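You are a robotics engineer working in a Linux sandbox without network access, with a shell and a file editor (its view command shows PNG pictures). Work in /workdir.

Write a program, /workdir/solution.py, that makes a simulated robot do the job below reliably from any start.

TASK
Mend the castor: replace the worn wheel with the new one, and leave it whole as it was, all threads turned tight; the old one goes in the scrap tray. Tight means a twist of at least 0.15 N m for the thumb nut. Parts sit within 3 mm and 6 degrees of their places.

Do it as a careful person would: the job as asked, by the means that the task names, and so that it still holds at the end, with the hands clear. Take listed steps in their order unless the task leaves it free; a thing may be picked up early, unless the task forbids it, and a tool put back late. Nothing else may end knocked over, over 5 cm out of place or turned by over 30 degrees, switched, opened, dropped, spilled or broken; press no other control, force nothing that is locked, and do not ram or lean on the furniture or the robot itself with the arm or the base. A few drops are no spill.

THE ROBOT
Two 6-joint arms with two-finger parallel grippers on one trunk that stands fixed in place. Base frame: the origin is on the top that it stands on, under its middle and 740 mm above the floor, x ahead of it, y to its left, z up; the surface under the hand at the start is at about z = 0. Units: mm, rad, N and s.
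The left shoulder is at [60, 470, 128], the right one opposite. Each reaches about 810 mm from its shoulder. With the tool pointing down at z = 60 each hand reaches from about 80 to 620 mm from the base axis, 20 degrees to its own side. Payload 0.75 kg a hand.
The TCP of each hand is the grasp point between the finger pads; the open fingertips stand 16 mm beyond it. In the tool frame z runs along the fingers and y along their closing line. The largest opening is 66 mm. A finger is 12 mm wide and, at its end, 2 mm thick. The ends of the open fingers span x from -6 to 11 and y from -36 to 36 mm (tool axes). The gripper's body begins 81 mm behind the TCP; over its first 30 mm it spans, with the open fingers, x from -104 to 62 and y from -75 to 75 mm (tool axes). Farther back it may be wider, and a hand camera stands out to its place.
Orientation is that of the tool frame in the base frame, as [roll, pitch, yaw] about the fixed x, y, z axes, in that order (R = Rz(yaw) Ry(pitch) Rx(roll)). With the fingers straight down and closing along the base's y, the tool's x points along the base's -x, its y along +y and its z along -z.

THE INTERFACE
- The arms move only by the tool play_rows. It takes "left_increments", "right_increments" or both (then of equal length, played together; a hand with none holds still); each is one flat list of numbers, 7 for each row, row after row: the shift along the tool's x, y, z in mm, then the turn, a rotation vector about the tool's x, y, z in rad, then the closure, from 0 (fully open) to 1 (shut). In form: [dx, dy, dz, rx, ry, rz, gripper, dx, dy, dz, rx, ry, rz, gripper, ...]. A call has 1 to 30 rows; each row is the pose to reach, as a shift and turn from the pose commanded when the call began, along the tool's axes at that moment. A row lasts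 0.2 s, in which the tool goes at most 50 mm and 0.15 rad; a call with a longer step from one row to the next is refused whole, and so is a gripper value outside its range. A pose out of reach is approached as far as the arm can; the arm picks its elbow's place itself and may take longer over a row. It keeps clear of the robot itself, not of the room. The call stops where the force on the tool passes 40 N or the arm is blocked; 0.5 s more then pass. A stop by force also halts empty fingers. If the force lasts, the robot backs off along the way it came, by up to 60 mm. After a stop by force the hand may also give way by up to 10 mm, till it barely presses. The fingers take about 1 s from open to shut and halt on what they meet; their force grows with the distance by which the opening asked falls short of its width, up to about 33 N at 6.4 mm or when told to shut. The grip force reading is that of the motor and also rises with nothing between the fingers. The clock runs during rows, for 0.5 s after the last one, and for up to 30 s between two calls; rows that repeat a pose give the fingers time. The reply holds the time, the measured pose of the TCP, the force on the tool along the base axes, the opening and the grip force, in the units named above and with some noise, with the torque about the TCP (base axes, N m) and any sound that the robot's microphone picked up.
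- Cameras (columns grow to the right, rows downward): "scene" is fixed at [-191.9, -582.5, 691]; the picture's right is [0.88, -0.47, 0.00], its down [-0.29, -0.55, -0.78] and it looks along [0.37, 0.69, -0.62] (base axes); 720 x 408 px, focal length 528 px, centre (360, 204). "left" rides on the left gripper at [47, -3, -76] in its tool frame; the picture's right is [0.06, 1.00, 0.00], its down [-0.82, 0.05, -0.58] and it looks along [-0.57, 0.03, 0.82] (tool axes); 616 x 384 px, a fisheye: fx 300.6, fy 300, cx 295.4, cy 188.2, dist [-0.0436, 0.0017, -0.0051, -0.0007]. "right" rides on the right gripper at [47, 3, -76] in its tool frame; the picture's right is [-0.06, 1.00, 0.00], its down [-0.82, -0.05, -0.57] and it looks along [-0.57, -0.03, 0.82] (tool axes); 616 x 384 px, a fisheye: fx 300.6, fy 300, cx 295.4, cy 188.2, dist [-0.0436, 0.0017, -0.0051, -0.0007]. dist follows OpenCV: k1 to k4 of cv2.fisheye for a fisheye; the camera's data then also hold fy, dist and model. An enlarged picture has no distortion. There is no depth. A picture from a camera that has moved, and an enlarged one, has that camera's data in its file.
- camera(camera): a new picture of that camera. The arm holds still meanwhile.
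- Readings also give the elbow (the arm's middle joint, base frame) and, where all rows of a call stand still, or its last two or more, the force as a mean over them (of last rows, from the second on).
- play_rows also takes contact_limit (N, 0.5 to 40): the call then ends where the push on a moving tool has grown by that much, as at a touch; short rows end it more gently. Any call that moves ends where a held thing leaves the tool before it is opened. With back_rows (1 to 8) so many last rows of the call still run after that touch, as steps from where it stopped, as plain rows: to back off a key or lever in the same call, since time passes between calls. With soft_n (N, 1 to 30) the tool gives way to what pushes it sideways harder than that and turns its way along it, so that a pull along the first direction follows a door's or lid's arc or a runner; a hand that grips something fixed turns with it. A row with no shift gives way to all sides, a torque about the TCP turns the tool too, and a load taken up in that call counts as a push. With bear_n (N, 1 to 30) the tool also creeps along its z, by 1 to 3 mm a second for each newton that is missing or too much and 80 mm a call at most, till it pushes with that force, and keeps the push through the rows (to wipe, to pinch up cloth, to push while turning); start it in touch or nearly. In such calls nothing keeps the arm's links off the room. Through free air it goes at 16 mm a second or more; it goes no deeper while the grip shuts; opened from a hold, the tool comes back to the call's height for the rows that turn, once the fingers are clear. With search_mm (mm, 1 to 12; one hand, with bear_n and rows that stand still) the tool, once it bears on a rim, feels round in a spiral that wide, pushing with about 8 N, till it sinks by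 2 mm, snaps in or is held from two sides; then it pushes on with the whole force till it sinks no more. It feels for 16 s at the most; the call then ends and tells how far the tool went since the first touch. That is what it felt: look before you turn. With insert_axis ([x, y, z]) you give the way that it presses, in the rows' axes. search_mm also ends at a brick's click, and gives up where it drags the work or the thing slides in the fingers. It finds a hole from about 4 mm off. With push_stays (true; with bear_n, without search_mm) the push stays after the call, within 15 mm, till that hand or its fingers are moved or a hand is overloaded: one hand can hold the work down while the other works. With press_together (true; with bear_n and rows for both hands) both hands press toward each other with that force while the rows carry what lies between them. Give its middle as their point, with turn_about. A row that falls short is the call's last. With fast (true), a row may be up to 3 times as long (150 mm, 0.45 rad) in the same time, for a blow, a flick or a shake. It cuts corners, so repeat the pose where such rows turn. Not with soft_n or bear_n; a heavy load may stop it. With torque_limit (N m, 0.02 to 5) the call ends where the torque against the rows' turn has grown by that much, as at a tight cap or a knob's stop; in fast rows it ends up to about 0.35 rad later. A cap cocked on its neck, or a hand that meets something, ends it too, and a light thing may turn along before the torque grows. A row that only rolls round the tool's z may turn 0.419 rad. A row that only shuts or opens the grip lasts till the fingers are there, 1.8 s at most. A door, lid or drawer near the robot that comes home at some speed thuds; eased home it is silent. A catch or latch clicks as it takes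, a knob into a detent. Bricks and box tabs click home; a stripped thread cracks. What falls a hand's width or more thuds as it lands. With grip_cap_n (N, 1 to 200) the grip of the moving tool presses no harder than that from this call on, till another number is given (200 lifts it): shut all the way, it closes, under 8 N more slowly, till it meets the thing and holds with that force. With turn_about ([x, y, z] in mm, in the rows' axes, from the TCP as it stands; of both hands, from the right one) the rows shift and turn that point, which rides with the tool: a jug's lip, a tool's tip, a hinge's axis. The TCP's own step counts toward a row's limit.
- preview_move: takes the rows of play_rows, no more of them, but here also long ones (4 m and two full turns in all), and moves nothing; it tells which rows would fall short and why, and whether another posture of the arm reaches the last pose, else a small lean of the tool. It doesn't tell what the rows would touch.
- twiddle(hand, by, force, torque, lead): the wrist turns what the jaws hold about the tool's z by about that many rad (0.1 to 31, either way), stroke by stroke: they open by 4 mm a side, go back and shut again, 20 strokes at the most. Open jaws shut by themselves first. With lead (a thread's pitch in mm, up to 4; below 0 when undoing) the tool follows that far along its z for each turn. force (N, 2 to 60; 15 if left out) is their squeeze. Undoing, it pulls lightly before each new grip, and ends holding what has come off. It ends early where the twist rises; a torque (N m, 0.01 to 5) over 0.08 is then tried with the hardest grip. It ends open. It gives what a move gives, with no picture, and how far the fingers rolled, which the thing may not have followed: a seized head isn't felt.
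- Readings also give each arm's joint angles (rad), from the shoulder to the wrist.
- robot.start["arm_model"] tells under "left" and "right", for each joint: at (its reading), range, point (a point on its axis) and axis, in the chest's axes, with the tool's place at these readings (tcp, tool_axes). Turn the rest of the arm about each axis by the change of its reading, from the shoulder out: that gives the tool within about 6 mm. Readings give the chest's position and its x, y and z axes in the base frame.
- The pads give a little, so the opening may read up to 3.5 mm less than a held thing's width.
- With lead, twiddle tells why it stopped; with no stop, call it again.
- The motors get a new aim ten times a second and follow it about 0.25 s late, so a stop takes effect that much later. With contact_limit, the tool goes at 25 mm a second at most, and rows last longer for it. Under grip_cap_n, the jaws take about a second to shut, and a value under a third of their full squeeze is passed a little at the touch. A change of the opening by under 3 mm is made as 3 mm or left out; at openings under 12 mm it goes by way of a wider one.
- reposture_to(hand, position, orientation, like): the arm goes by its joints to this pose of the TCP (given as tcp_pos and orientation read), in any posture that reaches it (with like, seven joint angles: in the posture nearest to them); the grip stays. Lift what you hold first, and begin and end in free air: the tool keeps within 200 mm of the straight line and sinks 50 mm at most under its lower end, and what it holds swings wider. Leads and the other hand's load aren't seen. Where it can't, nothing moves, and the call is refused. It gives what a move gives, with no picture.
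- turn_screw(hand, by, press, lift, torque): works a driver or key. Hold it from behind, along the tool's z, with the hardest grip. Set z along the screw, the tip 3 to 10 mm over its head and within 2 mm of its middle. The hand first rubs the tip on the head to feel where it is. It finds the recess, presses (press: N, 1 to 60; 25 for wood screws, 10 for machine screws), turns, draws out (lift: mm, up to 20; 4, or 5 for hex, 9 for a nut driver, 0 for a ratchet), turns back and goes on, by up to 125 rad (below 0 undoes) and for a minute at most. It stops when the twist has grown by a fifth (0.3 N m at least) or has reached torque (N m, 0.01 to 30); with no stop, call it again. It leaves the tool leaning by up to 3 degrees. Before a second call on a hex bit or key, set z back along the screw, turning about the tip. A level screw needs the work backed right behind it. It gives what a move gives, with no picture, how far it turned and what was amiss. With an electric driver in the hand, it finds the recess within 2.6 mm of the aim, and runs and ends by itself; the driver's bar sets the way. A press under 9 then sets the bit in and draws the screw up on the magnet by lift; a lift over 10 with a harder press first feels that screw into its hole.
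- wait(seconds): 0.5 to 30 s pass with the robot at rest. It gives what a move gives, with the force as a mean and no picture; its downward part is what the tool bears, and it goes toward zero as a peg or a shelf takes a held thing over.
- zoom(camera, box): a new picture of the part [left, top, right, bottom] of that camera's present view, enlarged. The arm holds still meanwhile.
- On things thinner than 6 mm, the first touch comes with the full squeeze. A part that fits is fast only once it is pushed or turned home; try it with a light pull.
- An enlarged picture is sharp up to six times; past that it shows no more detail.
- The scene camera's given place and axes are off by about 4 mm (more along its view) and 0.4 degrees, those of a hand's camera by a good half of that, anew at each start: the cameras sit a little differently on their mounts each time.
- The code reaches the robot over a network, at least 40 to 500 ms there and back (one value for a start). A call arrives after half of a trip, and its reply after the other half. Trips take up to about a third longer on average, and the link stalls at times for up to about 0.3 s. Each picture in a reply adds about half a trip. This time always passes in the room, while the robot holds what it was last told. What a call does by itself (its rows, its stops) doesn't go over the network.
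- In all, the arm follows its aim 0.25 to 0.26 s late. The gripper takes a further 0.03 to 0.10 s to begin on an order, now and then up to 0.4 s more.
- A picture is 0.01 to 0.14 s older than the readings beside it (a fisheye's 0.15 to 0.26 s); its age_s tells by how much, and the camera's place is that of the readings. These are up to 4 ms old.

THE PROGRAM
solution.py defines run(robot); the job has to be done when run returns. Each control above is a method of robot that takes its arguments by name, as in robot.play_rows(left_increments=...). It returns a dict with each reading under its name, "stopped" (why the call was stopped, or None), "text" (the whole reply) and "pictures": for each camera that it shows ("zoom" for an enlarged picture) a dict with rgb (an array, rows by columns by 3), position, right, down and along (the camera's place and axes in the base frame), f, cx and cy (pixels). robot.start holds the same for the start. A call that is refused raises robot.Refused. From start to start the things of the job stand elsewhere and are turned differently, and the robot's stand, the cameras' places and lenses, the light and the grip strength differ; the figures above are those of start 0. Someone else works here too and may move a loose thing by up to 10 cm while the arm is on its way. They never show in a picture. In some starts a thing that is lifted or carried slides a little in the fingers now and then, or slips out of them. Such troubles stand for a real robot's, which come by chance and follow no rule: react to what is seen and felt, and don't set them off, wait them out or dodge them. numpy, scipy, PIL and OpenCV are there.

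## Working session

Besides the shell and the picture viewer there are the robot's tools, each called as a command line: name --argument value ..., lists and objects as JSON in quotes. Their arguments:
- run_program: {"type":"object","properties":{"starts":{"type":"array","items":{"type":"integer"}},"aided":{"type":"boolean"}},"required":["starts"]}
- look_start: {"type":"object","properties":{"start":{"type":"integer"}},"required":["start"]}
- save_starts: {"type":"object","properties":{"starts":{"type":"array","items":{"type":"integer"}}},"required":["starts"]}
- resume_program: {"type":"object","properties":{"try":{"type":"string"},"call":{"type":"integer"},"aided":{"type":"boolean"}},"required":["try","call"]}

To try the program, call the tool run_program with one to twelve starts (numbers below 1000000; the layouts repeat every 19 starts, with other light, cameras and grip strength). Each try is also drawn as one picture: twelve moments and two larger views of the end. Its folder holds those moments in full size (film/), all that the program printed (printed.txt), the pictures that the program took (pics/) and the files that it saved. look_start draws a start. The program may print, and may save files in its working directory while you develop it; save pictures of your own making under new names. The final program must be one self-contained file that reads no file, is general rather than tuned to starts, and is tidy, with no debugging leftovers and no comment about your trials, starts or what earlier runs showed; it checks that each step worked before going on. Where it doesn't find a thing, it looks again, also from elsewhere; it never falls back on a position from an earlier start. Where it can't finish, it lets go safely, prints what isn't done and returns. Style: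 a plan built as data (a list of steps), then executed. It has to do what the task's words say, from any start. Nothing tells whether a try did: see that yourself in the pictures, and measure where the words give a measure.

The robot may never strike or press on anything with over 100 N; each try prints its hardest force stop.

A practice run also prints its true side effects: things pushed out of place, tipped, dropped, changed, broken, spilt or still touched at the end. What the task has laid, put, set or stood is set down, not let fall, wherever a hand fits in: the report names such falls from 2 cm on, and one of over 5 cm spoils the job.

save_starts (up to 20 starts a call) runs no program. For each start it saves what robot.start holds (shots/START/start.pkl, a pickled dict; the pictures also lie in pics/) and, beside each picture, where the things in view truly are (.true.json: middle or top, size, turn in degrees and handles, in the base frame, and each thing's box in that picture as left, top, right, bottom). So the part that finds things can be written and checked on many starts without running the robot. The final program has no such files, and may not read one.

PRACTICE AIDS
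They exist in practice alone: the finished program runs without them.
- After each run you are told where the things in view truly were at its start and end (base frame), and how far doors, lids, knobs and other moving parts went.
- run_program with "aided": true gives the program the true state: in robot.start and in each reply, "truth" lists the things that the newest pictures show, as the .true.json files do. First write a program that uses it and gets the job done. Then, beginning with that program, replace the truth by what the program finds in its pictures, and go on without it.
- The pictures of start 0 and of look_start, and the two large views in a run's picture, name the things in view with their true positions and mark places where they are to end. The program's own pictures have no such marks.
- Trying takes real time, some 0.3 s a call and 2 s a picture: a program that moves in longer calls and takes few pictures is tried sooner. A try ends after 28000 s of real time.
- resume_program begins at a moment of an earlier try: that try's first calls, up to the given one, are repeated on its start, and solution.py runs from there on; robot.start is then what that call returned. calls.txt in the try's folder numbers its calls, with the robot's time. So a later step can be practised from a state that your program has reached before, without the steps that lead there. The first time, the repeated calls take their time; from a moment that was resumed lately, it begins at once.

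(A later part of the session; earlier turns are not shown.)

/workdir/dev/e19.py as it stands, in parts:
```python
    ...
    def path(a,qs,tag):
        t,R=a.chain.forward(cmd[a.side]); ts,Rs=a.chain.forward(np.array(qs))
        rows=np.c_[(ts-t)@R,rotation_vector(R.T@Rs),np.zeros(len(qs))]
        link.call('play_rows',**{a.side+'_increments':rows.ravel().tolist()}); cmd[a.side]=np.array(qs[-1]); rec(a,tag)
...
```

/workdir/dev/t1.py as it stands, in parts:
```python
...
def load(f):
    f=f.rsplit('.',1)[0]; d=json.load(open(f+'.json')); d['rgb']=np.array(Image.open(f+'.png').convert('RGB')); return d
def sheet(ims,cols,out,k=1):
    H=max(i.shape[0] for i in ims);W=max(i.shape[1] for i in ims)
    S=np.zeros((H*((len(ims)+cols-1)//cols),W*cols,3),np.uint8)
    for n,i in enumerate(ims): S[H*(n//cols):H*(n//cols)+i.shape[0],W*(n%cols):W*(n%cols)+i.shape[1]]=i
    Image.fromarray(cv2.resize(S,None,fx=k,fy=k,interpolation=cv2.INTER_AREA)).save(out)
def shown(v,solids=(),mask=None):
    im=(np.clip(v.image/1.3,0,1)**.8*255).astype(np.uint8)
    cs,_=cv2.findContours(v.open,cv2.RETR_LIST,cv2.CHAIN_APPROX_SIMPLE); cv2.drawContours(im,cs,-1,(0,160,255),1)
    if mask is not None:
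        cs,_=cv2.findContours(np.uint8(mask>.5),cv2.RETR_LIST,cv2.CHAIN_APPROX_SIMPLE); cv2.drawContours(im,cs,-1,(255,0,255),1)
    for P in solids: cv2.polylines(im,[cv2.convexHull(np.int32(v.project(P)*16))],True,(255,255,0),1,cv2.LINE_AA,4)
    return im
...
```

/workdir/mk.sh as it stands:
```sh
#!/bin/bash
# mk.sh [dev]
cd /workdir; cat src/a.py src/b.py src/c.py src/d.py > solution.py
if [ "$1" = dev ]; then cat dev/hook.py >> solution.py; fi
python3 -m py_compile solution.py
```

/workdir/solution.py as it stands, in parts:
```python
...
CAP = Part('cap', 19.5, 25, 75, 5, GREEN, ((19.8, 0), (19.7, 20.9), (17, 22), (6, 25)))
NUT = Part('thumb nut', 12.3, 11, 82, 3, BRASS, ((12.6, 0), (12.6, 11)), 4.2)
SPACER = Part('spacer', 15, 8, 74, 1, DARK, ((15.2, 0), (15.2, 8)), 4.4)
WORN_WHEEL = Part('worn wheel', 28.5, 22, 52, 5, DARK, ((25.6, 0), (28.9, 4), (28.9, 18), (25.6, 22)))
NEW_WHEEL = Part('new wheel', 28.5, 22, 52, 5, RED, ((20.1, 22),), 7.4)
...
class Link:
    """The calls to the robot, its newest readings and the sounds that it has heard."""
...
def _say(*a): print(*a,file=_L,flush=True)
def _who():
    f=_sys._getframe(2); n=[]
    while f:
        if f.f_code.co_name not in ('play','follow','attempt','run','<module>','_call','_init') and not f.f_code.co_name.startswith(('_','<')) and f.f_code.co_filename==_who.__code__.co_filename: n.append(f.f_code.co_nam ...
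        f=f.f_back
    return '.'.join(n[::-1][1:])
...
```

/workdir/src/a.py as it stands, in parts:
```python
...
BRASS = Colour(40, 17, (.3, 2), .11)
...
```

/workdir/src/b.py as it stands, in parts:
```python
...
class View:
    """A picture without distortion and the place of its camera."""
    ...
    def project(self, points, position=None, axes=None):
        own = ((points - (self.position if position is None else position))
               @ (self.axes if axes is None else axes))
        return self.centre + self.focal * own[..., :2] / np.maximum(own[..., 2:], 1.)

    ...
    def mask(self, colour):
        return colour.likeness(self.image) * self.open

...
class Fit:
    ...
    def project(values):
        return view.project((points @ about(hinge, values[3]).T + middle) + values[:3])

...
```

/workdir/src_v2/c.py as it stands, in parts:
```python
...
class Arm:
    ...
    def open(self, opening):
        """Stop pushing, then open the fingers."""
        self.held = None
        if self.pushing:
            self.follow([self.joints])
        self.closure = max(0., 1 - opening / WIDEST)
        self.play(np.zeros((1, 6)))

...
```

```bash
cd /workdir; for s in 3 13 5 8; do echo "--- $s"; grep -A2 "meets_thread.glide" runs/036_start$s/log.txt | grep -v zoom | cut -c1-170; grep -A2 "meets_thread.look" runs/036_start$s/log.txt | grep "fit " | cut -c1-150;  grep "=====\|!!!!\|sight " runs/036_start$s/log.txt | cut -c1-70 | sed 's/ real.*//; s/     sight//' | tr '\n' ';' | sed 's/  */ /g'; echo; done
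```

```text
--- 3
333 658s r meets_thread.glide n7 [-1.4 -0.3 91.5] y0.00 t0.5 F[-1  0  2] T0.00 w23.8 load[ 0.1 -0.5 82.3] true[0 0 82 t180 y35]
     align [ 0.1  0.2 -0. ] sup 0.56
--
405 807s r meets_thread.glide n6 [ 0.5  0.2 99.1] y-0.01 t0.2 F[-2 -4 19] T-0.06 w24.3 load[-0.4  0.3 89.6] true[0 0 90 t0 y-150]
     align [ 0.2  0.2 -0. ] sup 0.60
     fit thumb nut from [ 0.2 -0.3 82.3] to [ 0.2 -0.5 81.6] tilt -1.5 sup 0.99 [((0), (0), 82, 180)]
     fit thumb nut from [-0.2  0.5 89.5] to [-0.4  0.  89.6] tilt -0.4 sup 1.00 [((0), (0), 90, 0)]
===== find the things; new wheel [-28.6 151.5 -0. ] top [0. 0. 1.];===== take off the cap;===== spoil cap; cap [ 221.2 -215.7 -0.1] top [-0.8 0.6 0. ]; cap [ 128.8 -183.7 0.1] top [0. 0. 1.];===== undo the thumb nut;===== lay the thumb nut aside;===== spoil nut; thumb nut [ 178.9 -172.2 0. ] top [ 0.6 -0.8 0. ]; thumb nut [ 128.5 -128.6 0.2] top [0. 0. 1.];===== take off the spacer;===== put the worn wheel in the scrap tray;===== fit the new wheel;===== fit the spacer;===== put the thumb nut on the axle;!!!!! the thumb nut misses the thread, as it does when upside down; thumb nut [ 178.1 -171.4 0. ] top [ 0.6 -0.8 0. ]; thumb nut [ 127.9 -126.6 0.2] top [0. 0. 1.];===== turn the thumb nut tight;===== put the cap on;===== press the cap home;===== take the hands clear;
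--- 13
367 706s l meets_thread.glide n2 [-0.7  0.2 92.9] y0.01 t8.6 F[-3  6  4] T0.00 w23.8 load[-0.6  0.2 81.7] true[0 0 82 t179 y-37]
     align [ 0. -0.  0.] sup 0.55
--
451 879s l meets_thread.glide n6 [-0.7  0.4 97. ] y-0.02 t1.8 F[-2  5 21] T0.01 w25.0 load[-0.5 -0.1 89.6] true[0 0 90 t0 y-164]
     align [ 0.1 -0.1  0. ] sup 0.59
     fit thumb nut from [-0.5  0.2 81.8] to [-0.4  0.3 81.5] tilt -0.6 sup 0.98 [((0), (0), 82, 179)]
     fit thumb nut from [-0.3 -0.2 89.6] to [-0.6  0.1 89.8] tilt -0.2 sup 1.00 [((0), (0), 90, 0)]
===== find the things; new wheel [ 39.5 148.7 -0. ] top [0. 0. 1.];===== take off the cap;===== spoil cap; cap [ 53.6 292.4 0.2] top [0.5 0.9 0. ]; cap [-50.1 201.9 0.1] top [0. 0. 1.];===== undo the thumb nut;===== lay the thumb nut aside;===== spoil nut; thumb nut [ 154.3 -145.1 0. ] top [-0.6 0.8 0. ]; thumb nut [ 133.9 -224.1 0.1] top [0. 0. 1.];===== take off the spacer;===== put the worn wheel in the scrap tray;===== fit the new wheel;===== fit the spacer;===== put the thumb nut on the axle;!!!!! the thumb nut misses the thread, as it does when upside down; thumb nut [ 52.4 272.1 0.1] top [-0.2 -1. 0. ]; thumb nut [-73.9 223.9 -0. ] top [0. 0. 1.];===== turn the thumb nut tight;===== put the cap on;!!!!! the cap does not lie as it was expected to; cap [ 26.5 240.3 -0.1] top [0.3 0.9 0. ]; cap [ 16.9 127. 0. ] top [0. 0. 1.];===== press the cap home;===== take the hands clear;
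--- 5
424 890s r meets_thread.glide n5 [-0.2  0.1 89.9] y-0.30 t35.0 F[2 3 8] T-0.03 w24.4 load[ 1.1 -0.2 82.6] true[0 0 82 t179 y30]
     align [-0.1 -0.1 -0. ] sup 0.23
--
508 1062s r meets_thread.glide n7 [-0.2  0.2 98.6] y-0.30 t34.8 F[ 3 -5 15] T-0.06 w24.8 load[ 0.3  0.  90.5] true[0 0 90 t0 y-71]
     align [-0.1  0.1  0.1] sup 0.23
     fit thumb nut from [ 1.  -0.3 82.6] to [ 0.8  0.1 82.7] tilt 0.2 sup 1.00 [((0), (0), 82, 179)]
     fit thumb nut from [ 0.2  0.2 90.7] to [ 0.3  0.1 90.5] tilt 0.1 sup 1.00 [((0), (0), 90, 0)]
===== find the things; new wheel [ 87.1 210.8 -0. ] top [0. 0. 1.];===== take off the cap;===== spoil cap; cap [194.4 170.9 -0.2] top [1. 0.3 0. ]; cap [175.3 257.7 0.2] top [0. 0. 1.];===== undo the thumb nut;===== lay the thumb nut aside;===== spoil nut; thumb nut [197.2 174.8 0. ] top [1. 0.3 0. ]; thumb nut [197.3 254.9 -0. ] top [0. 0. 1.];===== take off the spacer;===== put the worn wheel in the scrap tray;===== fit the new wheel;===== fit the spacer;===== put the thumb nut on the axle;!!!!! the thumb nut misses the thread, as it does when upside down; thumb nut [ 152.9 -323.3 0.1] top [ 0.1 -1. 0. ]; thumb nut [ 127. -255.5 0.2] top [0. 0. 1.];===== turn the thumb nut tight;===== put the cap on;!!!!! the cap does not lie as it was expected to; cap [123.8 166.1 -0. ] top [0.4 0.9 0. ]; cap [ 51.5 136.2 0.2] top [0. 0. 1.];===== press the cap home;===== take the hands clear;
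--- 8
371 708s r meets_thread.glide n7 [-1.1 -0.4 91.5] y0.00 t0.4 F[0 1 2] T-0.01 w25.0 load[-0.7 -0.3 82.6] true[0 -1 82 t179 y-57]
     align [-0.1  0.   0.1] sup 0.56
--
456 873s r meets_thread.glide n6 [ 0.1  0.3 97.9] y0.00 t0.4 F[-2 -2 16] T0.01 w24.3 load[-0.4  0.1 89.7] true[0 0 90 t0 y-79]
     align [ 0.  -0.3 -0.1] sup 0.57
     fit thumb nut from [-0.8 -0.2 82.7] to [-0.1 -0.7 81.8] tilt -0.8 sup 0.95 [((0), (-1), 82, 179)]
     fit thumb nut from [-0.4 -0.1 89.5] to [-0.5  0.1 89.9] tilt 0.1 sup 0.96 [((0), (0), 90, 0)]
===== find the things; new wheel [-34.1 187.8 0.1] top [0. 0. 1.];===== take off the cap;===== spoil cap; cap [ 124.2 -141.4 0.1] top [-0.2 1. 0. ]; cap [-123.2 41.1 0.1] top [0. 0. 1.];===== undo the thumb nut;===== lay the thumb nut aside;===== spoil nut; thumb nut [ 147.5 -226.4 0. ] top [ 0.2 -1. 0. ]; thumb nut [-101.1 99. 0. ] top [0. 0. 1.];===== take off the spacer;===== put the worn wheel in the scrap tray;===== fit the new wheel;===== fit the spacer;===== put the thumb nut on the axle;!!!!! the thumb nut is not in view; thumb nut [-75.8 95. -0. ] top [0. 0. 1.];!!!!! the thumb nut misses the thread, as it does when upside down; thumb nut [ 54.1 199.8 0. ] top [0.5 0.9 0. ]; thumb nut [ 24.1 128.8 0.2] top [0. 0. 1.];===== turn the thumb nut tight;===== put the cap on;===== press the cap home;===== take the hands clear;
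```

```bash
cd /workdir; grep -B14 -A12 "not in view" runs/036_start8/log.txt | cut -c1-190
```

```text
331 649s r let_go.open n2 [-0.2  0.4 81.8] y-0.00 t0.2 F[-1 -2  1] T0.01 w29.8
332 650s r let_go.open n1 [-0.2  0.4 81.8] y-0.00 t0.2 F[ 0 -2 -1] T0.01 w45.8
333 652s r let_go.lift.glide n8 [ -0.8  -0.1 132.1] y-0.01 t0.3 F[ 0  1 -3] T0.00 w45.8
334 zoom let_go.confirm.look.picture
     align [ 0.1 -0.  -0.1] sup 0.68
     fit spacer from [ 0.  0. 74.] to [ 0.2  0.3 74.4] tilt -0.5 sup 0.96 [((1), (0), 74, 0)]
===== put the thumb nut on the axle real 327 s
335 655s r fetch.pick_up.hover.cross n9 [-99.1  52.3 135.6] y0.16 t0.2 F[-2 -5 -2] T0.00 w45.8
336 656s r fetch.pick_up.open n1 [-99.   52.7 135.4] y0.16 t0.3 F[-1 -3 -1] T-0.00 w40.6
337 zoom fetch.pick_up.confirm.look.picture
     fit thumb nut from [-99.7  51.4   0.5] to [-99.1  50.5   0.7] tilt 1.4 sup 0.96 [((-98), (51), 0, 180)]
338 659s r fetch.pick_up.settle.glide n10 [-98.4  50.7  31.7] y0.15 t0.2 F[0 0 1] T0.03 w40.6
339 zoom fetch.pick_up.confirm.look.picture
     fit thumb nut from [-99.1  50.5   0.7] to [-99.1  50.5   0.7] tilt 0.0 sup 0.00 [((-75), (96), 0, 180)]
!!!!! the thumb nut is not in view
340 663s r lift.glide n12 [-97.9  49.  133.9] y0.14 t0.3 F[ 0  1 -3] T0.02 w40.6
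341 zoom find.near_and_far.look.picture
     fit thumb nut from [-76.8  95.    0. ] to [-75.8  95.   -0. ] tilt -0.1 sup 0.96 [((-75), (96), 0, 180)]
     sight thumb nut [-75.8  95.   -0. ] top [0. 0. 1.]
342 665s r fetch.pick_up.hover.cross n7 [-75.6  96.2 133.3] y0.01 t0.1 F[-3 -7 -2] T0.02 w40.6
343 666s r fetch.pick_up.open n1 [-75.6  96.3 133.3] y0.01 t0.1 F[-2 -6 -1] T-0.04 w40.6
344 zoom fetch.pick_up.confirm.look.picture
     fit thumb nut from [-75.8  95.   -0. ] to [-75.4  96.    0.3] tilt 0.5 sup 0.93 [((-75), (96), 0, 180)]
345 669s r fetch.pick_up.settle.glide n10 [-75.2  94.6  31.9] y-0.01 t0.4 F[1 0 3] T-0.05 w40.6
346 zoom fetch.pick_up.confirm.look.picture
     fit thumb nut from [-75.4  96.    0.3] to [-75.7  95.6   0.2] tilt 0.9 sup 0.99 [((-75), (96), 0, 180)]
347 671s r fetch.pick_up.settle.glide n2 [-77.1  94.3  21.9] y-0.00 t0.5 F[ 0 -3  2] T-0.02 w40.6
```

```bash
cd /workdir; cat > dev/exp_drop.py <<'E'

_oc2=Link.call; _D={}
def _call2(self,name,**k):
    J=_J[0]
    if name=='play_rows':
        A=[a for a in J.arms if a.side+'_increments' in k][0]
        if not _D:
            rng=np.random.default_rng(int(abs(self.robot.start['left_tcp_pos'][0])*10)+7)
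            _D.update({p:int(rng.integers(1,3)) for p in (CAP,NUT,SPACER)}); _D[WORN_WHEEL]=int(rng.integers(0,2)); _D[NEW_WHEEL]=int(rng.integers(0,2)); _D['rng']=rng
        w=_who()
        if A.held and 'cross' in w and 'tip_over' not in w:
            _D[A.held]-=1
            if _D[A.held]==0:
                r=np.array(k[A.side+'_increments']).reshape(-1,7); i=_D['rng'].integers(len(r)//4,len(r)-2); r[i:,6]=0.; k[A.side+'_increments']=r[:min(len(r),i+5)].ravel().tolist()
                _say('DROP',A.held.name)
                rr=_oc2(self,name,**k)
                return rr
    return _oc2(self,name,**k)
Link.call=_call2
E
./mk.sh dev && cat dev/exp_drop.py >> solution.py
```

```text
(no output)
```

run_program --starts '[0,1,2,4,8,12,13,17]' --aided true

```text
start 0: the program ran to its end; ended at 455 s after 233 calls; force stops 0; side effects: none; picture: runs/037_start0/film.png
truly, at the start (base frame, mm): new wheel middle [163.0, 166.0, 11.0], turned 142.0 degrees; hub cap middle [190.0, 30.0, 87.0], turned -90.0 degrees; worn wheel middle [190.0, 30.0, 63.0], turned -90.0 degrees; scrap tray top [190.0, -210.0, 4.0], turned -90.0 degrees; leaflet middle [426.0, 137.0, 133.0], turned -84.0 degrees; scrap tray middle [190.0, -210.0, 20.0], turned -90.0 degrees
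truly, at the end (base frame, mm): new wheel middle [190.0, 29.0, 63.0], turned -136.0 degrees; thumb nut middle [214.0, 255.0, 6.0], turned -72.0 degrees; hub cap middle [266.0, 154.0, 13.0], turned -159.0 degrees; worn wheel middle [184.0, -212.0, 15.0], turned -23.0 degrees; scrap tray top [190.0, -219.0, 4.0], turned -90.0 degrees; scrap tray middle [190.0, -219.0, 20.0], turned -90.0 degrees; leaflet middle [426.0, 137.0, 133.0], turned -84.0 degrees
Setback (take off the spacer): the spacer is no longer in the fingers
Setback (put the worn wheel in the scrap tray): the worn wheel is no longer in the fingers
Setback (fit the new wheel): the new wheel is no longer in the fingers
Setback (fit the spacer): no hand has room to turn the spacer over
Setback (fit the spacer): no hand has room to turn the spacer over
Setback (fit the spacer): no hand has room to turn the spacer over
Setback (fit the spacer): no hand has room to turn the spacer over
Setback (fit the spacer): no hand has room to turn the spacer over
Setback (fit the spacer): no hand has room to turn the spacer over
Setback (fit the spacer): no hand has room to turn the spacer over
Setback (fit the spacer): no hand has room to turn the spacer over
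Not done: fit the spacer; put the thumb nut on the axle; turn the thumb nut tight; put the cap on; press the cap home; take the hands clear
calls 233 robot time 455.1 real 320

start 1: the program ran to its end; ended at 1298 s after 596 calls; force stops 0; side effects: none; picture: runs/037_start1/film.png
truly, at the start (base frame, mm): new wheel middle [191.0, 199.0, 11.0], turned 28.0 degrees; hub cap middle [140.0, 30.0, 87.0], turned -90.0 degrees; worn wheel middle [140.0, 30.0, 63.0], turned -90.0 degrees; scrap tray top [140.0, -210.0, 4.0], turned -90.0 degrees; leaflet middle [404.0, -36.0, 133.0], turned -93.0 degrees; scrap tray middle [140.0, -210.0, 20.0], turned -90.0 degrees
truly, at the end (base frame, mm): new wheel middle [140.0, 30.0, 63.0], turned 12.0 degrees; spacer middle [140.0, 30.0, 78.0], turned -134.0 degrees; thumb nut middle [96.0, 154.0, 6.0], turned -92.0 degrees; hub cap middle [59.0, 141.0, 13.0], turned -108.0 degrees; worn wheel middle [150.0, -226.0, 15.0], turned 85.0 degrees; scrap tray top [140.0, -210.0, 4.0], turned -90.0 degrees; scrap tray middle [140.0, -210.0, 20.0], turned -90.0 degrees
Setback (take off the spacer): the spacer is no longer in the fingers
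Setback (put the worn wheel in the scrap tray): the worn wheel is no longer in the fingers
Setback (fit the new wheel): the new wheel is no longer in the fingers
Setback (put the thumb nut on the axle): the thumb nut is no longer in the fingers
Setback (put the thumb nut on the axle): the thumb nut is nowhere to be seen
Setback (put the thumb nut on the axle): the thumb nut is nowhere to be seen
Setback (put the thumb nut on the axle): the thumb nut is not in view
Setback (put the thumb nut on the axle): the thumb nut is nowhere to be seen
Setback (put the thumb nut on the axle): the thumb nut is nowhere to be seen
Setback (put the thumb nut on the axle): the thumb nut is nowhere to be seen
Setback (put the thumb nut on the axle): the thumb nut is nowhere to be seen
Not done: put the thumb nut on the axle; turn the thumb nut tight; put the cap on; press the cap home; take the hands clear
calls 596 robot time 1298.1 real 732

start 2: the program ran to its end; ended at 471 s after 223 calls; force stops 0; side effects: none; picture: runs/037_start2/film.png
truly, at the start (base frame, mm): new wheel middle [146.0, 274.0, 11.0], turned 126.0 degrees; hub cap middle [240.0, 80.0, 87.0], turned -90.0 degrees; worn wheel middle [240.0, 80.0, 63.0], turned -90.0 degrees; scrap tray top [240.0, -160.0, 4.0], turned -90.0 degrees; leaflet middle [488.0, 124.0, 133.0], turned -90.0 degrees; scrap tray middle [240.0, -160.0, 20.0], turned -90.0 degrees
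truly, at the end (base frame, mm): new wheel middle [240.0, 80.0, 63.0], turned 123.0 degrees; spacer middle [240.0, 81.0, 78.0], turned -103.0 degrees; thumb nut middle [379.0, 94.0, 12.0], turned -16.0 degrees; hub cap middle [241.0, 205.0, 13.0], turned -90.0 degrees; worn wheel middle [243.0, -162.0, 15.0], turned -160.0 degrees; scrap tray top [240.0, -162.0, 4.0], turned -91.0 degrees; scrap tray middle [240.0, -162.0, 20.0], turned -91.0 degrees; leaflet middle [488.0, 124.0, 133.0], turned -90.0 degrees
Setback (lay the thumb nut aside): the thumb nut is no longer in the fingers
Setback (lay the thumb nut aside): the left hand was stopped on its way
Setback (take off the spacer): the spacer is no longer in the fingers
Setback (put the worn wheel in the scrap tray): the worn wheel is no longer in the fingers
Setback (fit the new wheel): the new wheel is no longer in the fingers
Setback (put the thumb nut on the axle): no hand has room to turn the thumb nut over
Setback (put the thumb nut on the axle): no hand has room to turn the thumb nut over
Setback (put the thumb nut on the axle): no hand has room to turn the thumb nut over
Setback (put the thumb nut on the axle): no hand has room to turn the thumb nut over
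Setback (put the thumb nut on the axle): no hand has room to turn the thumb nut over
Setback (put the thumb nut on the axle): no hand has room to turn the thumb nut over
Setback (put the thumb nut on the axle): no hand has room to turn the thumb nut over
Setback (put the thumb nut on the axle): no hand has room to turn the thumb nut over
Not done: put the thumb nut on the axle; turn the thumb nut tight; put the cap on; press the cap home; take the hands clear
calls 223 robot time 470.9 real 307

start 4: the program ran to its end; ended at 869 s after 467 calls; force stops 0; side effects: none; picture: runs/037_start4/film.png
truly, at the start (base frame, mm): new wheel middle [122.0, -6.0, 11.0], turned -5.0 degrees; hub cap middle [240.0, -20.0, 87.0], turned -90.0 degrees; worn wheel middle [240.0, -20.0, 63.0], turned -90.0 degrees; scrap tray top [240.0, -260.0, 4.0], turned -90.0 degrees; scrap tray middle [240.0, -260.0, 20.0], turned -90.0 degrees; leaflet middle [468.0, 103.0, 133.0], turned -86.0 degrees
truly, at the end (base frame, mm): new wheel middle [240.0, -20.0, 63.0], turned -130.0 degrees; hub cap middle [240.0, -20.0, 87.0], turned 107.0 degrees; worn wheel middle [243.0, -259.0, 15.0], turned -91.0 degrees; scrap tray top [240.0, -260.0, 4.0], turned -90.0 degrees; scrap tray middle [240.0, -260.0, 20.0], turned -90.0 degrees; leaflet middle [468.0, 103.0, 133.0], turned -86.0 degrees
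Setback (take off the cap): the cap is no longer in the fingers
Setback (lay the thumb nut aside): the thumb nut is no longer in the fingers
Setback (take off the spacer): the left hand was stopped on its way
Setback (take off the spacer): the spacer is no longer in the fingers
Setback (fit the new wheel): the new wheel is no longer in the fingers
Setback (put the thumb nut on the axle): the thumb nut misses the thread, as it does when upside down
The thumb nut has taken a twist of 0.30 N m
calls 467 robot time 868.6 real 524

start 8: the program ran to its end; ended at 394 s after 212 calls; force stops 0; side effects: none; picture: runs/037_start8/film.png
truly, at the start (base frame, mm): new wheel middle [256.0, 67.0, 11.0], turned 143.0 degrees; hub cap middle [290.0, -120.0, 87.0], turned -90.0 degrees; worn wheel middle [290.0, -120.0, 63.0], turned -90.0 degrees; scrap tray top [290.0, -360.0, 4.0], turned -90.0 degrees; scrap tray middle [290.0, -360.0, 20.0], turned -90.0 degrees; leaflet middle [568.0, -109.0, 133.0], turned -86.0 degrees
truly, at the end (base frame, mm): new wheel middle [290.0, -120.0, 63.0], turned -131.0 degrees; spacer middle [290.0, -119.0, 78.0], turned 88.0 degrees; thumb nut middle [49.0, 53.0, 6.0], turned -58.0 degrees; hub cap middle [166.0, -169.0, 13.0], turned -72.0 degrees; worn wheel middle [294.0, -363.0, 15.0], turned -90.0 degrees; scrap tray top [290.0, -360.0, 4.0], turned -90.0 degrees; scrap tray middle [290.0, -360.0, 20.0], turned -90.0 degrees
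Setback (lay the thumb nut aside): the thumb nut is no longer in the fingers
Setback (lay the thumb nut aside): the right hand was stopped on its way
Setback (take off the spacer): the spacer is no longer in the fingers
Setback (put the thumb nut on the axle): no hand has room to turn the thumb nut over
Setback (put the thumb nut on the axle): no hand has room to turn the thumb nut over
Setback (put the thumb nut on the axle): no hand has room to turn the thumb nut over
Setback (put the thumb nut on the axle): no hand has room to turn the thumb nut over
Setback (put the thumb nut on the axle): no hand has room to turn the thumb nut over
Setback (put the thumb nut on the axle): no hand has room to turn the thumb nut over
Setback (put the thumb nut on the axle): no hand has room to turn the thumb nut over
Setback (put the thumb nut on the axle): no hand has room to turn the thumb nut over
Not done: put the thumb nut on the axle; turn the thumb nut tight; put the cap on; press the cap home; take the hands clear
calls 212 robot time 394.1 real 260

start 12: the program ran to its end; ended at 856 s after 480 calls; force stops 0; side effects: none; picture: runs/037_start12/film.png
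truly, at the start (base frame, mm): new wheel middle [325.0, 258.0, 11.0], turned 136.0 degrees; hub cap middle [290.0, 30.0, 87.0], turned -90.0 degrees; worn wheel middle [290.0, 30.0, 63.0], turned -90.0 degrees; scrap tray top [290.0, -210.0, 4.0], turned -90.0 degrees; leaflet middle [519.0, 115.0, 133.0], turned -86.0 degrees; scrap tray middle [290.0, -210.0, 20.0], turned -90.0 degrees
truly, at the end (base frame, mm): new wheel middle [290.0, 30.0, 63.0], turned 136.0 degrees; hub cap middle [290.0, 30.0, 87.0], turned -97.0 degrees; worn wheel middle [286.0, -213.0, 15.0], turned -88.0 degrees; scrap tray top [290.0, -210.0, 4.0], turned -90.0 degrees; scrap tray middle [290.0, -210.0, 20.0], turned -90.0 degrees; leaflet middle [519.0, 115.0, 133.0], turned -86.0 degrees
Setback (take off the cap): the cap is no longer in the fingers
Setback (take off the cap): the fingers have not got the cap
Setback (take off the spacer): the spacer is no longer in the fingers
Setback (put the thumb nut on the axle): the thumb nut is no longer in the fingers
Setback (put the thumb nut on the axle): the thumb nut misses the thread, as it does when upside down
The thumb nut has taken a twist of 0.31 N m
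calls 480 robot time 855.9 real 531

start 13: the program ran to its end; ended at 540 s after 282 calls; force stops 0; side effects: none; picture: runs/037_start13/film.png
truly, at the start (base frame, mm): new wheel middle [230.0, 228.0, 11.0], turned -11.0 degrees; hub cap middle [190.0, 80.0, 87.0], turned -90.0 degrees; worn wheel middle [190.0, 80.0, 63.0], turned -90.0 degrees; scrap tray top [190.0, -160.0, 4.0], turned -90.0 degrees; leaflet middle [435.0, 183.0, 133.0], turned -75.0 degrees; scrap tray middle [190.0, -160.0, 20.0], turned -90.0 degrees
truly, at the end (base frame, mm): new wheel middle [190.0, 79.0, 63.0], turned 41.0 degrees; spacer middle [190.0, 79.0, 78.0], turned -54.0 degrees; thumb nut middle [32.0, 280.0, 12.0], turned 160.0 degrees; hub cap middle [113.0, 312.0, 13.0], turned -142.0 degrees; worn wheel middle [188.0, -162.0, 15.0], turned -55.0 degrees; scrap tray top [190.0, -163.0, 4.0], turned -89.0 degrees; leaflet middle [435.0, 183.0, 133.0], turned -75.0 degrees; scrap tray middle [190.0, -163.0, 20.0], turned -89.0 degrees
Setback (fit the new wheel): the new wheel is no longer in the fingers
Setback (fit the spacer): the spacer is no longer in the fingers
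Setback (put the thumb nut on the axle): the thumb nut is no longer in the fingers
Setback (put the thumb nut on the axle): the thumb nut does not lie as it was expected to
Setback (put the thumb nut on the axle): no hand has room to turn the thumb nut over
Setback (put the thumb nut on the axle): no hand has room to turn the thumb nut over
Setback (put the thumb nut on the axle): no hand has room to turn the thumb nut over
Setback (put the thumb nut on the axle): no hand has room to turn the thumb nut over
Setback (put the thumb nut on the axle): no hand has room to turn the thumb nut over
Setback (put the thumb nut on the axle): no hand has room to turn the thumb nut over
Not done: put the thumb nut on the axle; turn the thumb nut tight; put the cap on; press the cap home; take the hands clear
calls 282 robot time 539.6 real 368

start 17: the program ran to its end; ended at 794 s after 444 calls; force stops 0; side effects: none; picture: runs/037_start17/film.png
truly, at the start (base frame, mm): new wheel middle [194.0, 10.0, 11.0], turned 54.0 degrees; hub cap middle [290.0, -70.0, 87.0], turned -90.0 degrees; worn wheel middle [290.0, -70.0, 63.0], turned -90.0 degrees; scrap tray top [290.0, -310.0, 4.0], turned -90.0 degrees; scrap tray middle [290.0, -310.0, 20.0], turned -90.0 degrees; leaflet middle [568.0, -113.0, 133.0], turned -77.0 degrees
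truly, at the end (base frame, mm): new wheel middle [204.0, 2.0, 29.0], turned 144.0 degrees; spacer middle [201.0, -153.0, 4.0], turned -89.0 degrees; thumb nut middle [180.0, -26.0, 6.0], turned 159.0 degrees; hub cap middle [219.0, -102.0, 13.0], turned 10.0 degrees; worn wheel middle [298.0, -308.0, 15.0], turned -180.0 degrees; scrap tray top [290.0, -315.0, 4.0], turned -91.0 degrees; scrap tray middle [290.0, -315.0, 20.0], turned -91.0 degrees
Setback (take off the cap): the cap is no longer in the fingers
Setback (lay the thumb nut aside): the thumb nut is no longer in the fingers
Setback (take off the spacer): the spacer is no longer in the fingers
Setback (put the worn wheel in the scrap tray): the worn wheel is no longer in the fingers
Setback (fit the new wheel): the new wheel is no longer in the fingers
Setback (fit the new wheel): the new wheel is not in view
Setback (fit the new wheel): the new wheel is not in view
Setback (fit the new wheel): the new wheel is not in view
Setback (fit the new wheel): the new wheel is not in view
Setback (fit the new wheel): the new wheel is not in view
Setback (fit the new wheel): the new wheel is not in view
Setback (fit the new wheel): the new wheel is not in view
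Not done: fit the new wheel; fit the spacer; put the thumb nut on the axle; turn the thumb nut tight; put the cap on; press the cap home; take the hands clear
calls 444 robot time 794.3 real 500
```

```bash
cd /workdir; for s in 0 1 2 8 13 17 4 12; do echo "--- $s"; grep "DROP\|sight \|STOP.*40\|out of reach\|stopped on" runs/037_start$s/log.txt | cut -c1-330 | sed 's/right hand out of reach, approached as far as the arm can//; s/left hand out of reach, approached as far as the arm can//' | head -24; done
```

```text
--- 0
     sight new wheel [-28.8 135.3   0.1] top [0. 0. 1.]
DROP spacer
     sight spacer [111.9  -0.2   5.5] top [-0.9  0.4  0. ]
DROP worn wheel
     sight worn wheel [  19.7 -116.6    0.6] top [0. 0. 1.]
DROP new wheel
     sight new wheel [-11.2 124.2   0.3] top [0. 0. 1.]
--- 1
     sight new wheel [ 48.3 167.2  -0. ] top [0. 0. 1.]
DROP spacer
     sight spacer [100.6  89.6   0.1] top [0. 0. 1.]
DROP worn wheel
     sight worn wheel [  11.3 -255.2    4.3] top [0. 0. 1.]
DROP new wheel
     sight new wheel [ 46.7 192.3  -0.1] top [0. 0. 1.]
DROP thumb nut
     sight thumb nut [-11.3  11.4  81.6] top [0. 0. 1.]
--- 2
     sight new wheel [-96.3 195.8  -0. ] top [0. 0. 1.]
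DROP thumb nut
94 204s l find.near_and_far.lookouts.rest.cross n21 [-121.7  137.5  268.7] y0.93 t1.5 F[ 0 -2 -3] T-0.02 w66.0 |: row 17 (row 17: the arm would meet the robot's body; short by 27.0 mm an
!!!!! the left hand was stopped on its way
     sight thumb nut [140.8  15.5   0.1] top [0.4 0.9 0. ]
DROP spacer
     sight spacer [82.  93.9  0.1] top [0. 0. 1.]
DROP worn wheel
     sight worn wheel [  32.4 -128.1   -0.3] top [0. 0. 1.]
DROP new wheel
     sight new wheel [-74.5 136.8   0.3] top [0. 0. 1.]
--- 8
     sight new wheel [-34.2 187.8   0.1] top [0. 0. 1.]
DROP thumb nut
97 179s r find.near_and_far.lookouts.rest.cross n11 [172.4 -31.1 235.8] y1.55 t0.7 F[-4 -4 -1] T-0.03 w65.9 |: row 4 (row 4: the arm is stretched; short by 18.0 mm and 0.087 rad)
!!!!! the right hand was stopped on its way
     sight thumb nut [-236.9  163.8    0. ] top [-0.9  0.4  0. ]
DROP spacer
     sight spacer [-95.2  56.   -0.1] top [-0.5  0.8  0. ]
     sight spacer [-76.2 150.9   0.2] top [0. 0. 1.]
--- 13
     sight new wheel [ 39.5 148.7  -0. ] top [0. 0. 1.]
DROP new wheel
     sight new wheel [34.8 97.8  0.2] top [0. 0. 1.]
DROP spacer
     sight spacer [  -9.5 -144.6   -0.3] top [-0.2  1.   0. ]
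     sight spacer [ 125.1 -121.8    0.3] top [0. 0. 1.]
DROP thumb nut
     sight thumb nut [-158.6  203.6   -0. ] top [0. 0. 1.]
     sight thumb nut [-159.3  199.1    0.1] top [0.3 0.9 0. ]
--- 17
     sight new wheel [-97.5  79.8  -0. ] top [0. 0. 1.]
DROP cap
     sight cap [-70.6 -30.5   0.2] top [0. 0. 1.]
DROP thumb nut
     sight thumb nut [-107.8   46.8   -0. ] top [0. 0. 1.]
DROP spacer
     sight spacer [-91.5 -80.2   0.1] top [0. 0. 1.]
DROP worn wheel
     sight worn wheel [ 25.7 -84.2   0.1] top [0. 0. 1.]
DROP new wheel
     sight new wheel [-74.9  73.7  -0.1] top [0. 0. 1.]
     sight new wheel [-75.1  74.1  -0.1] top [0. 0. 1.]
     sight new wheel [-74.8  74.   -0.1] top [0. 0. 1.]
     sight new wheel [-75.2  73.5  -0.1] top [0. 0. 1.]
     sight new wheel [-75.5  73.8  -0.1] top [0. 0. 1.]
     sight new wheel [-74.8  73.7  -0.1] top [0. 0. 1.]
     sight new wheel [-74.8  74.2  -0.1] top [0. 0. 1.]
--- 4
     sight new wheel [-119.5   14.1   -0. ] top [0. 0. 1.]
DROP cap
     sight cap [-111.3  131.7   -0. ] top [-0. -0. -1.]
DROP thumb nut
     sight thumb nut [ 42.  119.3   0. ] top [0. 0. 1.]
98 189s l fetch.pick_up.hover.cross n13 [ 68.  -20.7 134.7] y0.61 t1.0 F[-4  8 -2] T-0.03 w65.8 |: row 11 (row 11: the arm is stretched; short by 6.0 mm and 0.035 rad)
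!!!!! the left hand was stopped on its way
DROP spacer
     sight spacer [-6.5 88.3  0. ] top [0. 0. 1.]
DROP new wheel
     sight new wheel [-93.3  40.1   0.5] top [0. 0. 1.]
     sight thumb nut [ -2.1 199.3   0.1] top [-0.1 -1.   0. ]
     sight thumb nut [  1.3 126.1   0.1] top [0. 0. 1.]
     sight cap [  0.9 167.2  -0.1] top [0.2 1.  0. ]
     sight cap [-79.8 162.8   0.1] top [0. 0. 1.]
--- 12
     sight new wheel [ 31.6 224.3   0.1] top [0. 0. 1.]
DROP cap
     sight cap [ 0.9  6.  75.1] top [0. 0. 1.]
     sight cap [-0.7 -0.2 76.5] top [0. 0. 1.]
DROP spacer
     sight spacer [ 3.  98.2  0.5] top [0. 0. 1.]
DROP thumb nut
     sight thumb nut [-72.    4.8   0.2] top [0. 0. 1.]
     sight thumb nut [ 46.8 198.4  -0. ] top [-0.1  1.   0. ]
     sight thumb nut [-98.1  51.2   0. ] top [0. 0. 1.]
```

```bash
cd /workdir; grep -A45 "DROP thumb" runs/037_start1/log.txt | grep -v align | cut -c1-180 | head -60; ls runs/037_start1/pics | wc -l; ls runs/037_start1/pics | tail -5; ls runs/037_start1/*.jpg | tr '\n' ' ' | sed 's/runs.037_start1.//g' | cut -c1-900
```

```text
DROP thumb nut
249 555s l hover.cross n13 [ -8.8  49.7 134. ] y0.00 t8.7 F[-2  6 -3] T-0.02 w66.0 load[ -9.   49.8 124.9] true[-44 124 0 t0 y-92]
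!!!!! the thumb nut is no longer in the fingers
250 556s l open n1 [ -8.8  49.1 134.1] y0.00 t8.7 F[-1  7 -2] T-0.00 w66.0
251 zoom find.near_and_far.look.picture
252 camera find.near_and_far.lookouts.scene
253 562s l find.near_and_far.lookouts.rest.cross n19 [ 72.2 400.3 300.5] y0.01 t1.3 F[ 0  1 -4] T0.02 w66.0
254 camera find.near_and_far.lookouts.scene
255 zoom find.near_and_far.lookouts
256 zoom find.near_and_far.lookouts
257 zoom find.near_and_far.lookouts
258 zoom find.near_and_far.lookouts
259 zoom find.near_and_far.lookouts
260 zoom find.near_and_far.lookouts
261 569s l find.near_and_far.lookouts.hover.cross n20 [103.9  34.3 293.3] y1.40 t1.3 F[-4  8 -7] T-0.02 w66.0
262 zoom find.near_and_far.lookouts.look.picture
263 574s l find.near_and_far.lookouts.hover.cross n16 [104.4  39.6 305.4] y0.00 t0.5 F[-3  3 -5] T0.01 w66.0
264 zoom find.near_and_far.lookouts.look.picture
265 578s l find.near_and_far.lookouts.hover.cross n17 [106.6  36.3 294.6] y-1.50 t0.6 F[ 1 -2  3] T0.03 w66.0
266 zoom find.near_and_far.lookouts.look.picture
267 583s l find.near_and_far.lookouts.hover.cross n17 [101.7  38.8 301.9] y-3.00 t0.3 F[ 1 -5  1] T0.04 w66.0
268 zoom find.near_and_far.lookouts.look.picture
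269 587s l find.near_and_far.lookouts.hover.rest.cross n14 [139.4 213.9 300.5] y-1.44 t1.1 F[ 3 -4  3] T-0.01 w66.0
270 591s l find.near_and_far.lookouts.hover.rest.cross n14 [ 85.2 349.9 298.7] y-0.01 t1.5 F[ 3 -2  3] T-0.02 w66.0
271 595s r find.near_and_far.lookouts.hover.cross n17 [103.3 -98.9 294.1] y-1.39 t0.9 F[-3 -8 -6] T-0.02 w66.0
272 zoom find.near_and_far.lookouts.look.picture
273 599s r find.near_and_far.lookouts.hover.cross n16 [ 105.7 -104.2  303.1] y-0.01 t0.1 F[ 1  2 -2] T-0.09 w66.0
274 zoom find.near_and_far.lookouts.look.picture
275 604s r find.near_and_far.lookouts.hover.cross n17 [105.8 -99.6 293.4] y1.50 t0.6 F[3 4 4] T-0.01 w66.0
276 zoom find.near_and_far.lookouts.look.picture
277 608s r find.near_and_far.lookouts.hover.cross n17 [ 103.6 -103.5  304.9] y3.00 t0.4 F[2 4 2] T-0.03 w66.0
278 zoom find.near_and_far.lookouts.look.picture
279 612s r find.near_and_far.lookouts.hover.rest.cross n14 [ 137.9 -279.5  303.2] y1.44 t0.6 F[4 4 4] T0.01 w66.0
280 616s r find.near_and_far.lookouts.hover.rest.cross n14 [  84.9 -413.9  300.4] y0.00 t1.2 F[3 2 3] T-0.01 w66.0
281 620s l find.near_and_far.lookouts.hover.cross n16 [106.5 246.8 295.9] y1.40 t1.0 F[-2  4 -5] T-0.00 w66.0
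282 zoom find.near_and_far.lookouts.look.picture
283 624s l find.near_and_far.lookouts.hover.cross n16 [104.2 248.7 301.6] y0.00 t0.3 F[ 0 -1 -1] T-0.01 w66.0
284 zoom find.near_and_far.lookouts.look.picture
285 629s l find.near_and_far.lookouts.hover.cross n17 [106.5 247.4 299.5] y-1.50 t0.4 F[-1  2 -2] T-0.03 w66.0
286 zoom find.near_and_far.lookouts.look.picture
287 634s l find.near_and_far.lookouts.hover.cross n17 [104.1 247.4 301.6] y-3.00 t0.7 F[ 1 -2  2] T0.05 w66.0
288 zoom find.near_and_far.lookouts.look.picture
289 638s l find.near_and_far.lookouts.hover.rest.cross n14 [ 99.4 304.3 301.8] y-1.44 t0.1 F[ 4 -2  3] T-0.01 w66.0
290 641s l find.near_and_far.lookouts.hover.rest.cross n14 [ 85.4 348.6 300.7] y-0.00 t0.4 F[ 4 -2  3] T-0.02 w66.0
291 645s r find.near_and_far.lookouts.hover.cross n16 [ 105.9 -311.9  297. ] y-1.40 t0.7 F[-4 -2 -2] T-0.04 w66.0
292 zoom find.near_and_far.lookouts.look.picture
436
642_zoom.png
644_zoom.json
644_zoom.png
646_zoom.json
646_zoom.png
a008.jpg a010.jpg a015.jpg a017.jpg o006.jpg o012.jpg o019.jpg o032.jpg o038.jpg o041.jpg o131.jpg o137.jpg o152.jpg o168.jpg o172.jpg o174.jpg o182.jpg o185.jpg o187.jpg o194.jpg o197.jpg o204.jpg o208.jpg o211.jpg o213.jpg o220.jpg o223.jpg o234.jpg o238.jpg o241.jpg o243.jpg o296.jpg o345.jpg o394.jpg o398.jpg o445.jpg o494.jpg o543.jpg o592.jpg s006.jpg s152.jpg s168.jpg s182.jpg s394.jpg 
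```

```bash
cd /workdir; grep "^jig" runs/037_start1/log.txt; ls runs/037_start1/pics | sed -n '150,260p' | grep png | tr '\n' ' '; grep -n "zoom" runs/037_start1/calls.txt | sed -n '60,75p' | tr '\n' ' '; grep -B3 -A3 "fit thumb nut" runs/037_start1/log.txt | grep "fit thumb" | tail -12 | cut -c1-150
```

```text
jig [145.1  32.2   0. ] tray [ 147.4 -203.9    0. ] leaflet [311.1 -27.6  -0. ] new [193.4 199.3  -0. ]
351_zoom.png 352_zoom.png 353_zoom.png 355_zoom.png 357_zoom.png 359_zoom.png 361_zoom.png 365_zoom.png 368_zoom.png 370_zoom.png 372_zoom.png 376_zoom.png 378_zoom.png 380_zoom.png 382_zoom.png 387_zoom.png 389_zoom.png 391_zoom.png 393_zoom.png 394_zoom.png 395_scene.png 398_scene.png 399_zoom.png 400_zoom.png 401_zoom.png 402_zoom.png 403_zoom.png 404_zoom.png 406_zoom.png 408_zoom.png 410_zoom.png 412_zoom.png 416_zoom.png 418_zoom.png 421_zoom.png 423_zoom.png 427_zoom.png 429_zoom.png 431_zoom.png 433_zoom.png 437_zoom.png 440_zoom.png 442_zoom.png 446_zoom.png 448_zoom.png 449_scene.png 451_scene.png 452_zoom.png 453_zoom.png 454_zoom.png 455_zoom.png 456_zoom.png 457_zoom.png 459_zoom.png 461_zoom.png 463_zoom.png 299:299 659.5 s zoom 304:304 667.9 s zoom 305:305 668.3 s zoom 306:306 668.7 s zoom 307:307 669.1 s zoom 308:308 669.4 s zoom 309:309 669.8 s zoom 311:311 674.4 s zoom 313:313 678.8 s zoom 315:315 683.4 s zoom 317:317 688.0 s zoom 321:321 699.7 s zoom 323:323 704.0 s zoom 325:325 708.6 s zoom 327:327 713.2 s zoom 331:331 724.7 s zoom      fit thumb nut from [-12.8  15.5  82. ] to [-12.5  10.8  81.6] tilt 0.1 sup 0.68 [((-44), (124), 0, 0)]
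     fit thumb nut from [-9.8  5.4 90. ] to [-9.6  0.3 89.6] tilt 0.1 sup 0.64 [((-44), (124), 0, 0)]
     fit thumb nut from [-7.9 -0.9 95. ] to [-7.8 -6.1 94.6] tilt 0.1 sup 0.62 [((-44), (124), 0, 0)]
     fit thumb nut from [-12.6  15.6  82. ] to [-12.   11.7  81.7] tilt 0.1 sup 0.69 [((-44), (124), 0, 0)]
     fit thumb nut from [-9.6  5.6 90. ] to [-10.1   1.2  89.7] tilt -0.0 sup 0.62 [((-44), (124), 0, 0)]
     fit thumb nut from [-7.7 -0.7 95. ] to [-8.2 -5.3 94.6] tilt -0.0 sup 0.58 [((-44), (124), 0, 0)]
     fit thumb nut from [-12.7  16.   82. ] to [-12.   11.5  81.6] tilt 0.1 sup 0.67 [((-44), (124), 0, 0)]
     fit thumb nut from [-9.6  5.9 90. ] to [-8.7  0.9 89.6] tilt -0.0 sup 0.69 [((-44), (124), 0, 0)]
     fit thumb nut from [-7.7 -0.4 95. ] to [-7.7 -5.7 94.6] tilt 0.1 sup 0.62 [((-44), (124), 0, 0)]
     fit thumb nut from [-12.8  15.2  82. ] to [-13.6  11.5  81.7] tilt 0.0 sup 0.64 [((-44), (124), 0, 0)]
     fit thumb nut from [-9.7  5.1 90. ] to [-10.5   0.9  89.7] tilt 0.1 sup 0.61 [((-44), (124), 0, 0)]
     fit thumb nut from [-7.8 -1.2 95. ] to [-7.7 -6.  94.6] tilt 0.0 sup 0.64 [((-44), (124), 0, 0)]
```

```bash
cd /workdir; python3 - <<'E'
import sys; sys.path.insert(0,'dev')
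from t1 import *
ims=[]
for f in sorted(glob.glob('runs/037_start1/pics/4[4-7]*_zoom.png')):
    v=View(load(f)); p=v.project(np.array([[96,154,5.]]))[0]
    if 30<p[0]<v.open.shape[1]-30 and 30<p[1]<v.open.shape[0]-30:
        m=v.mask(BRASS); im=shown(v,mask=m); x,y=np.int32(p); im=cv2.copyMakeBorder(im,100,100,100,100,0)[y:y+200,x:x+200]; im=cv2.resize(im,None,fx=1.6,fy=1.6); cv2.putText(im,f[-12:-9],(4,20),0,.7,(255,0,255),2); ims.append(im)
sheet(ims[:8],4,'v/x.png')
E
```

```text
(no output)
```

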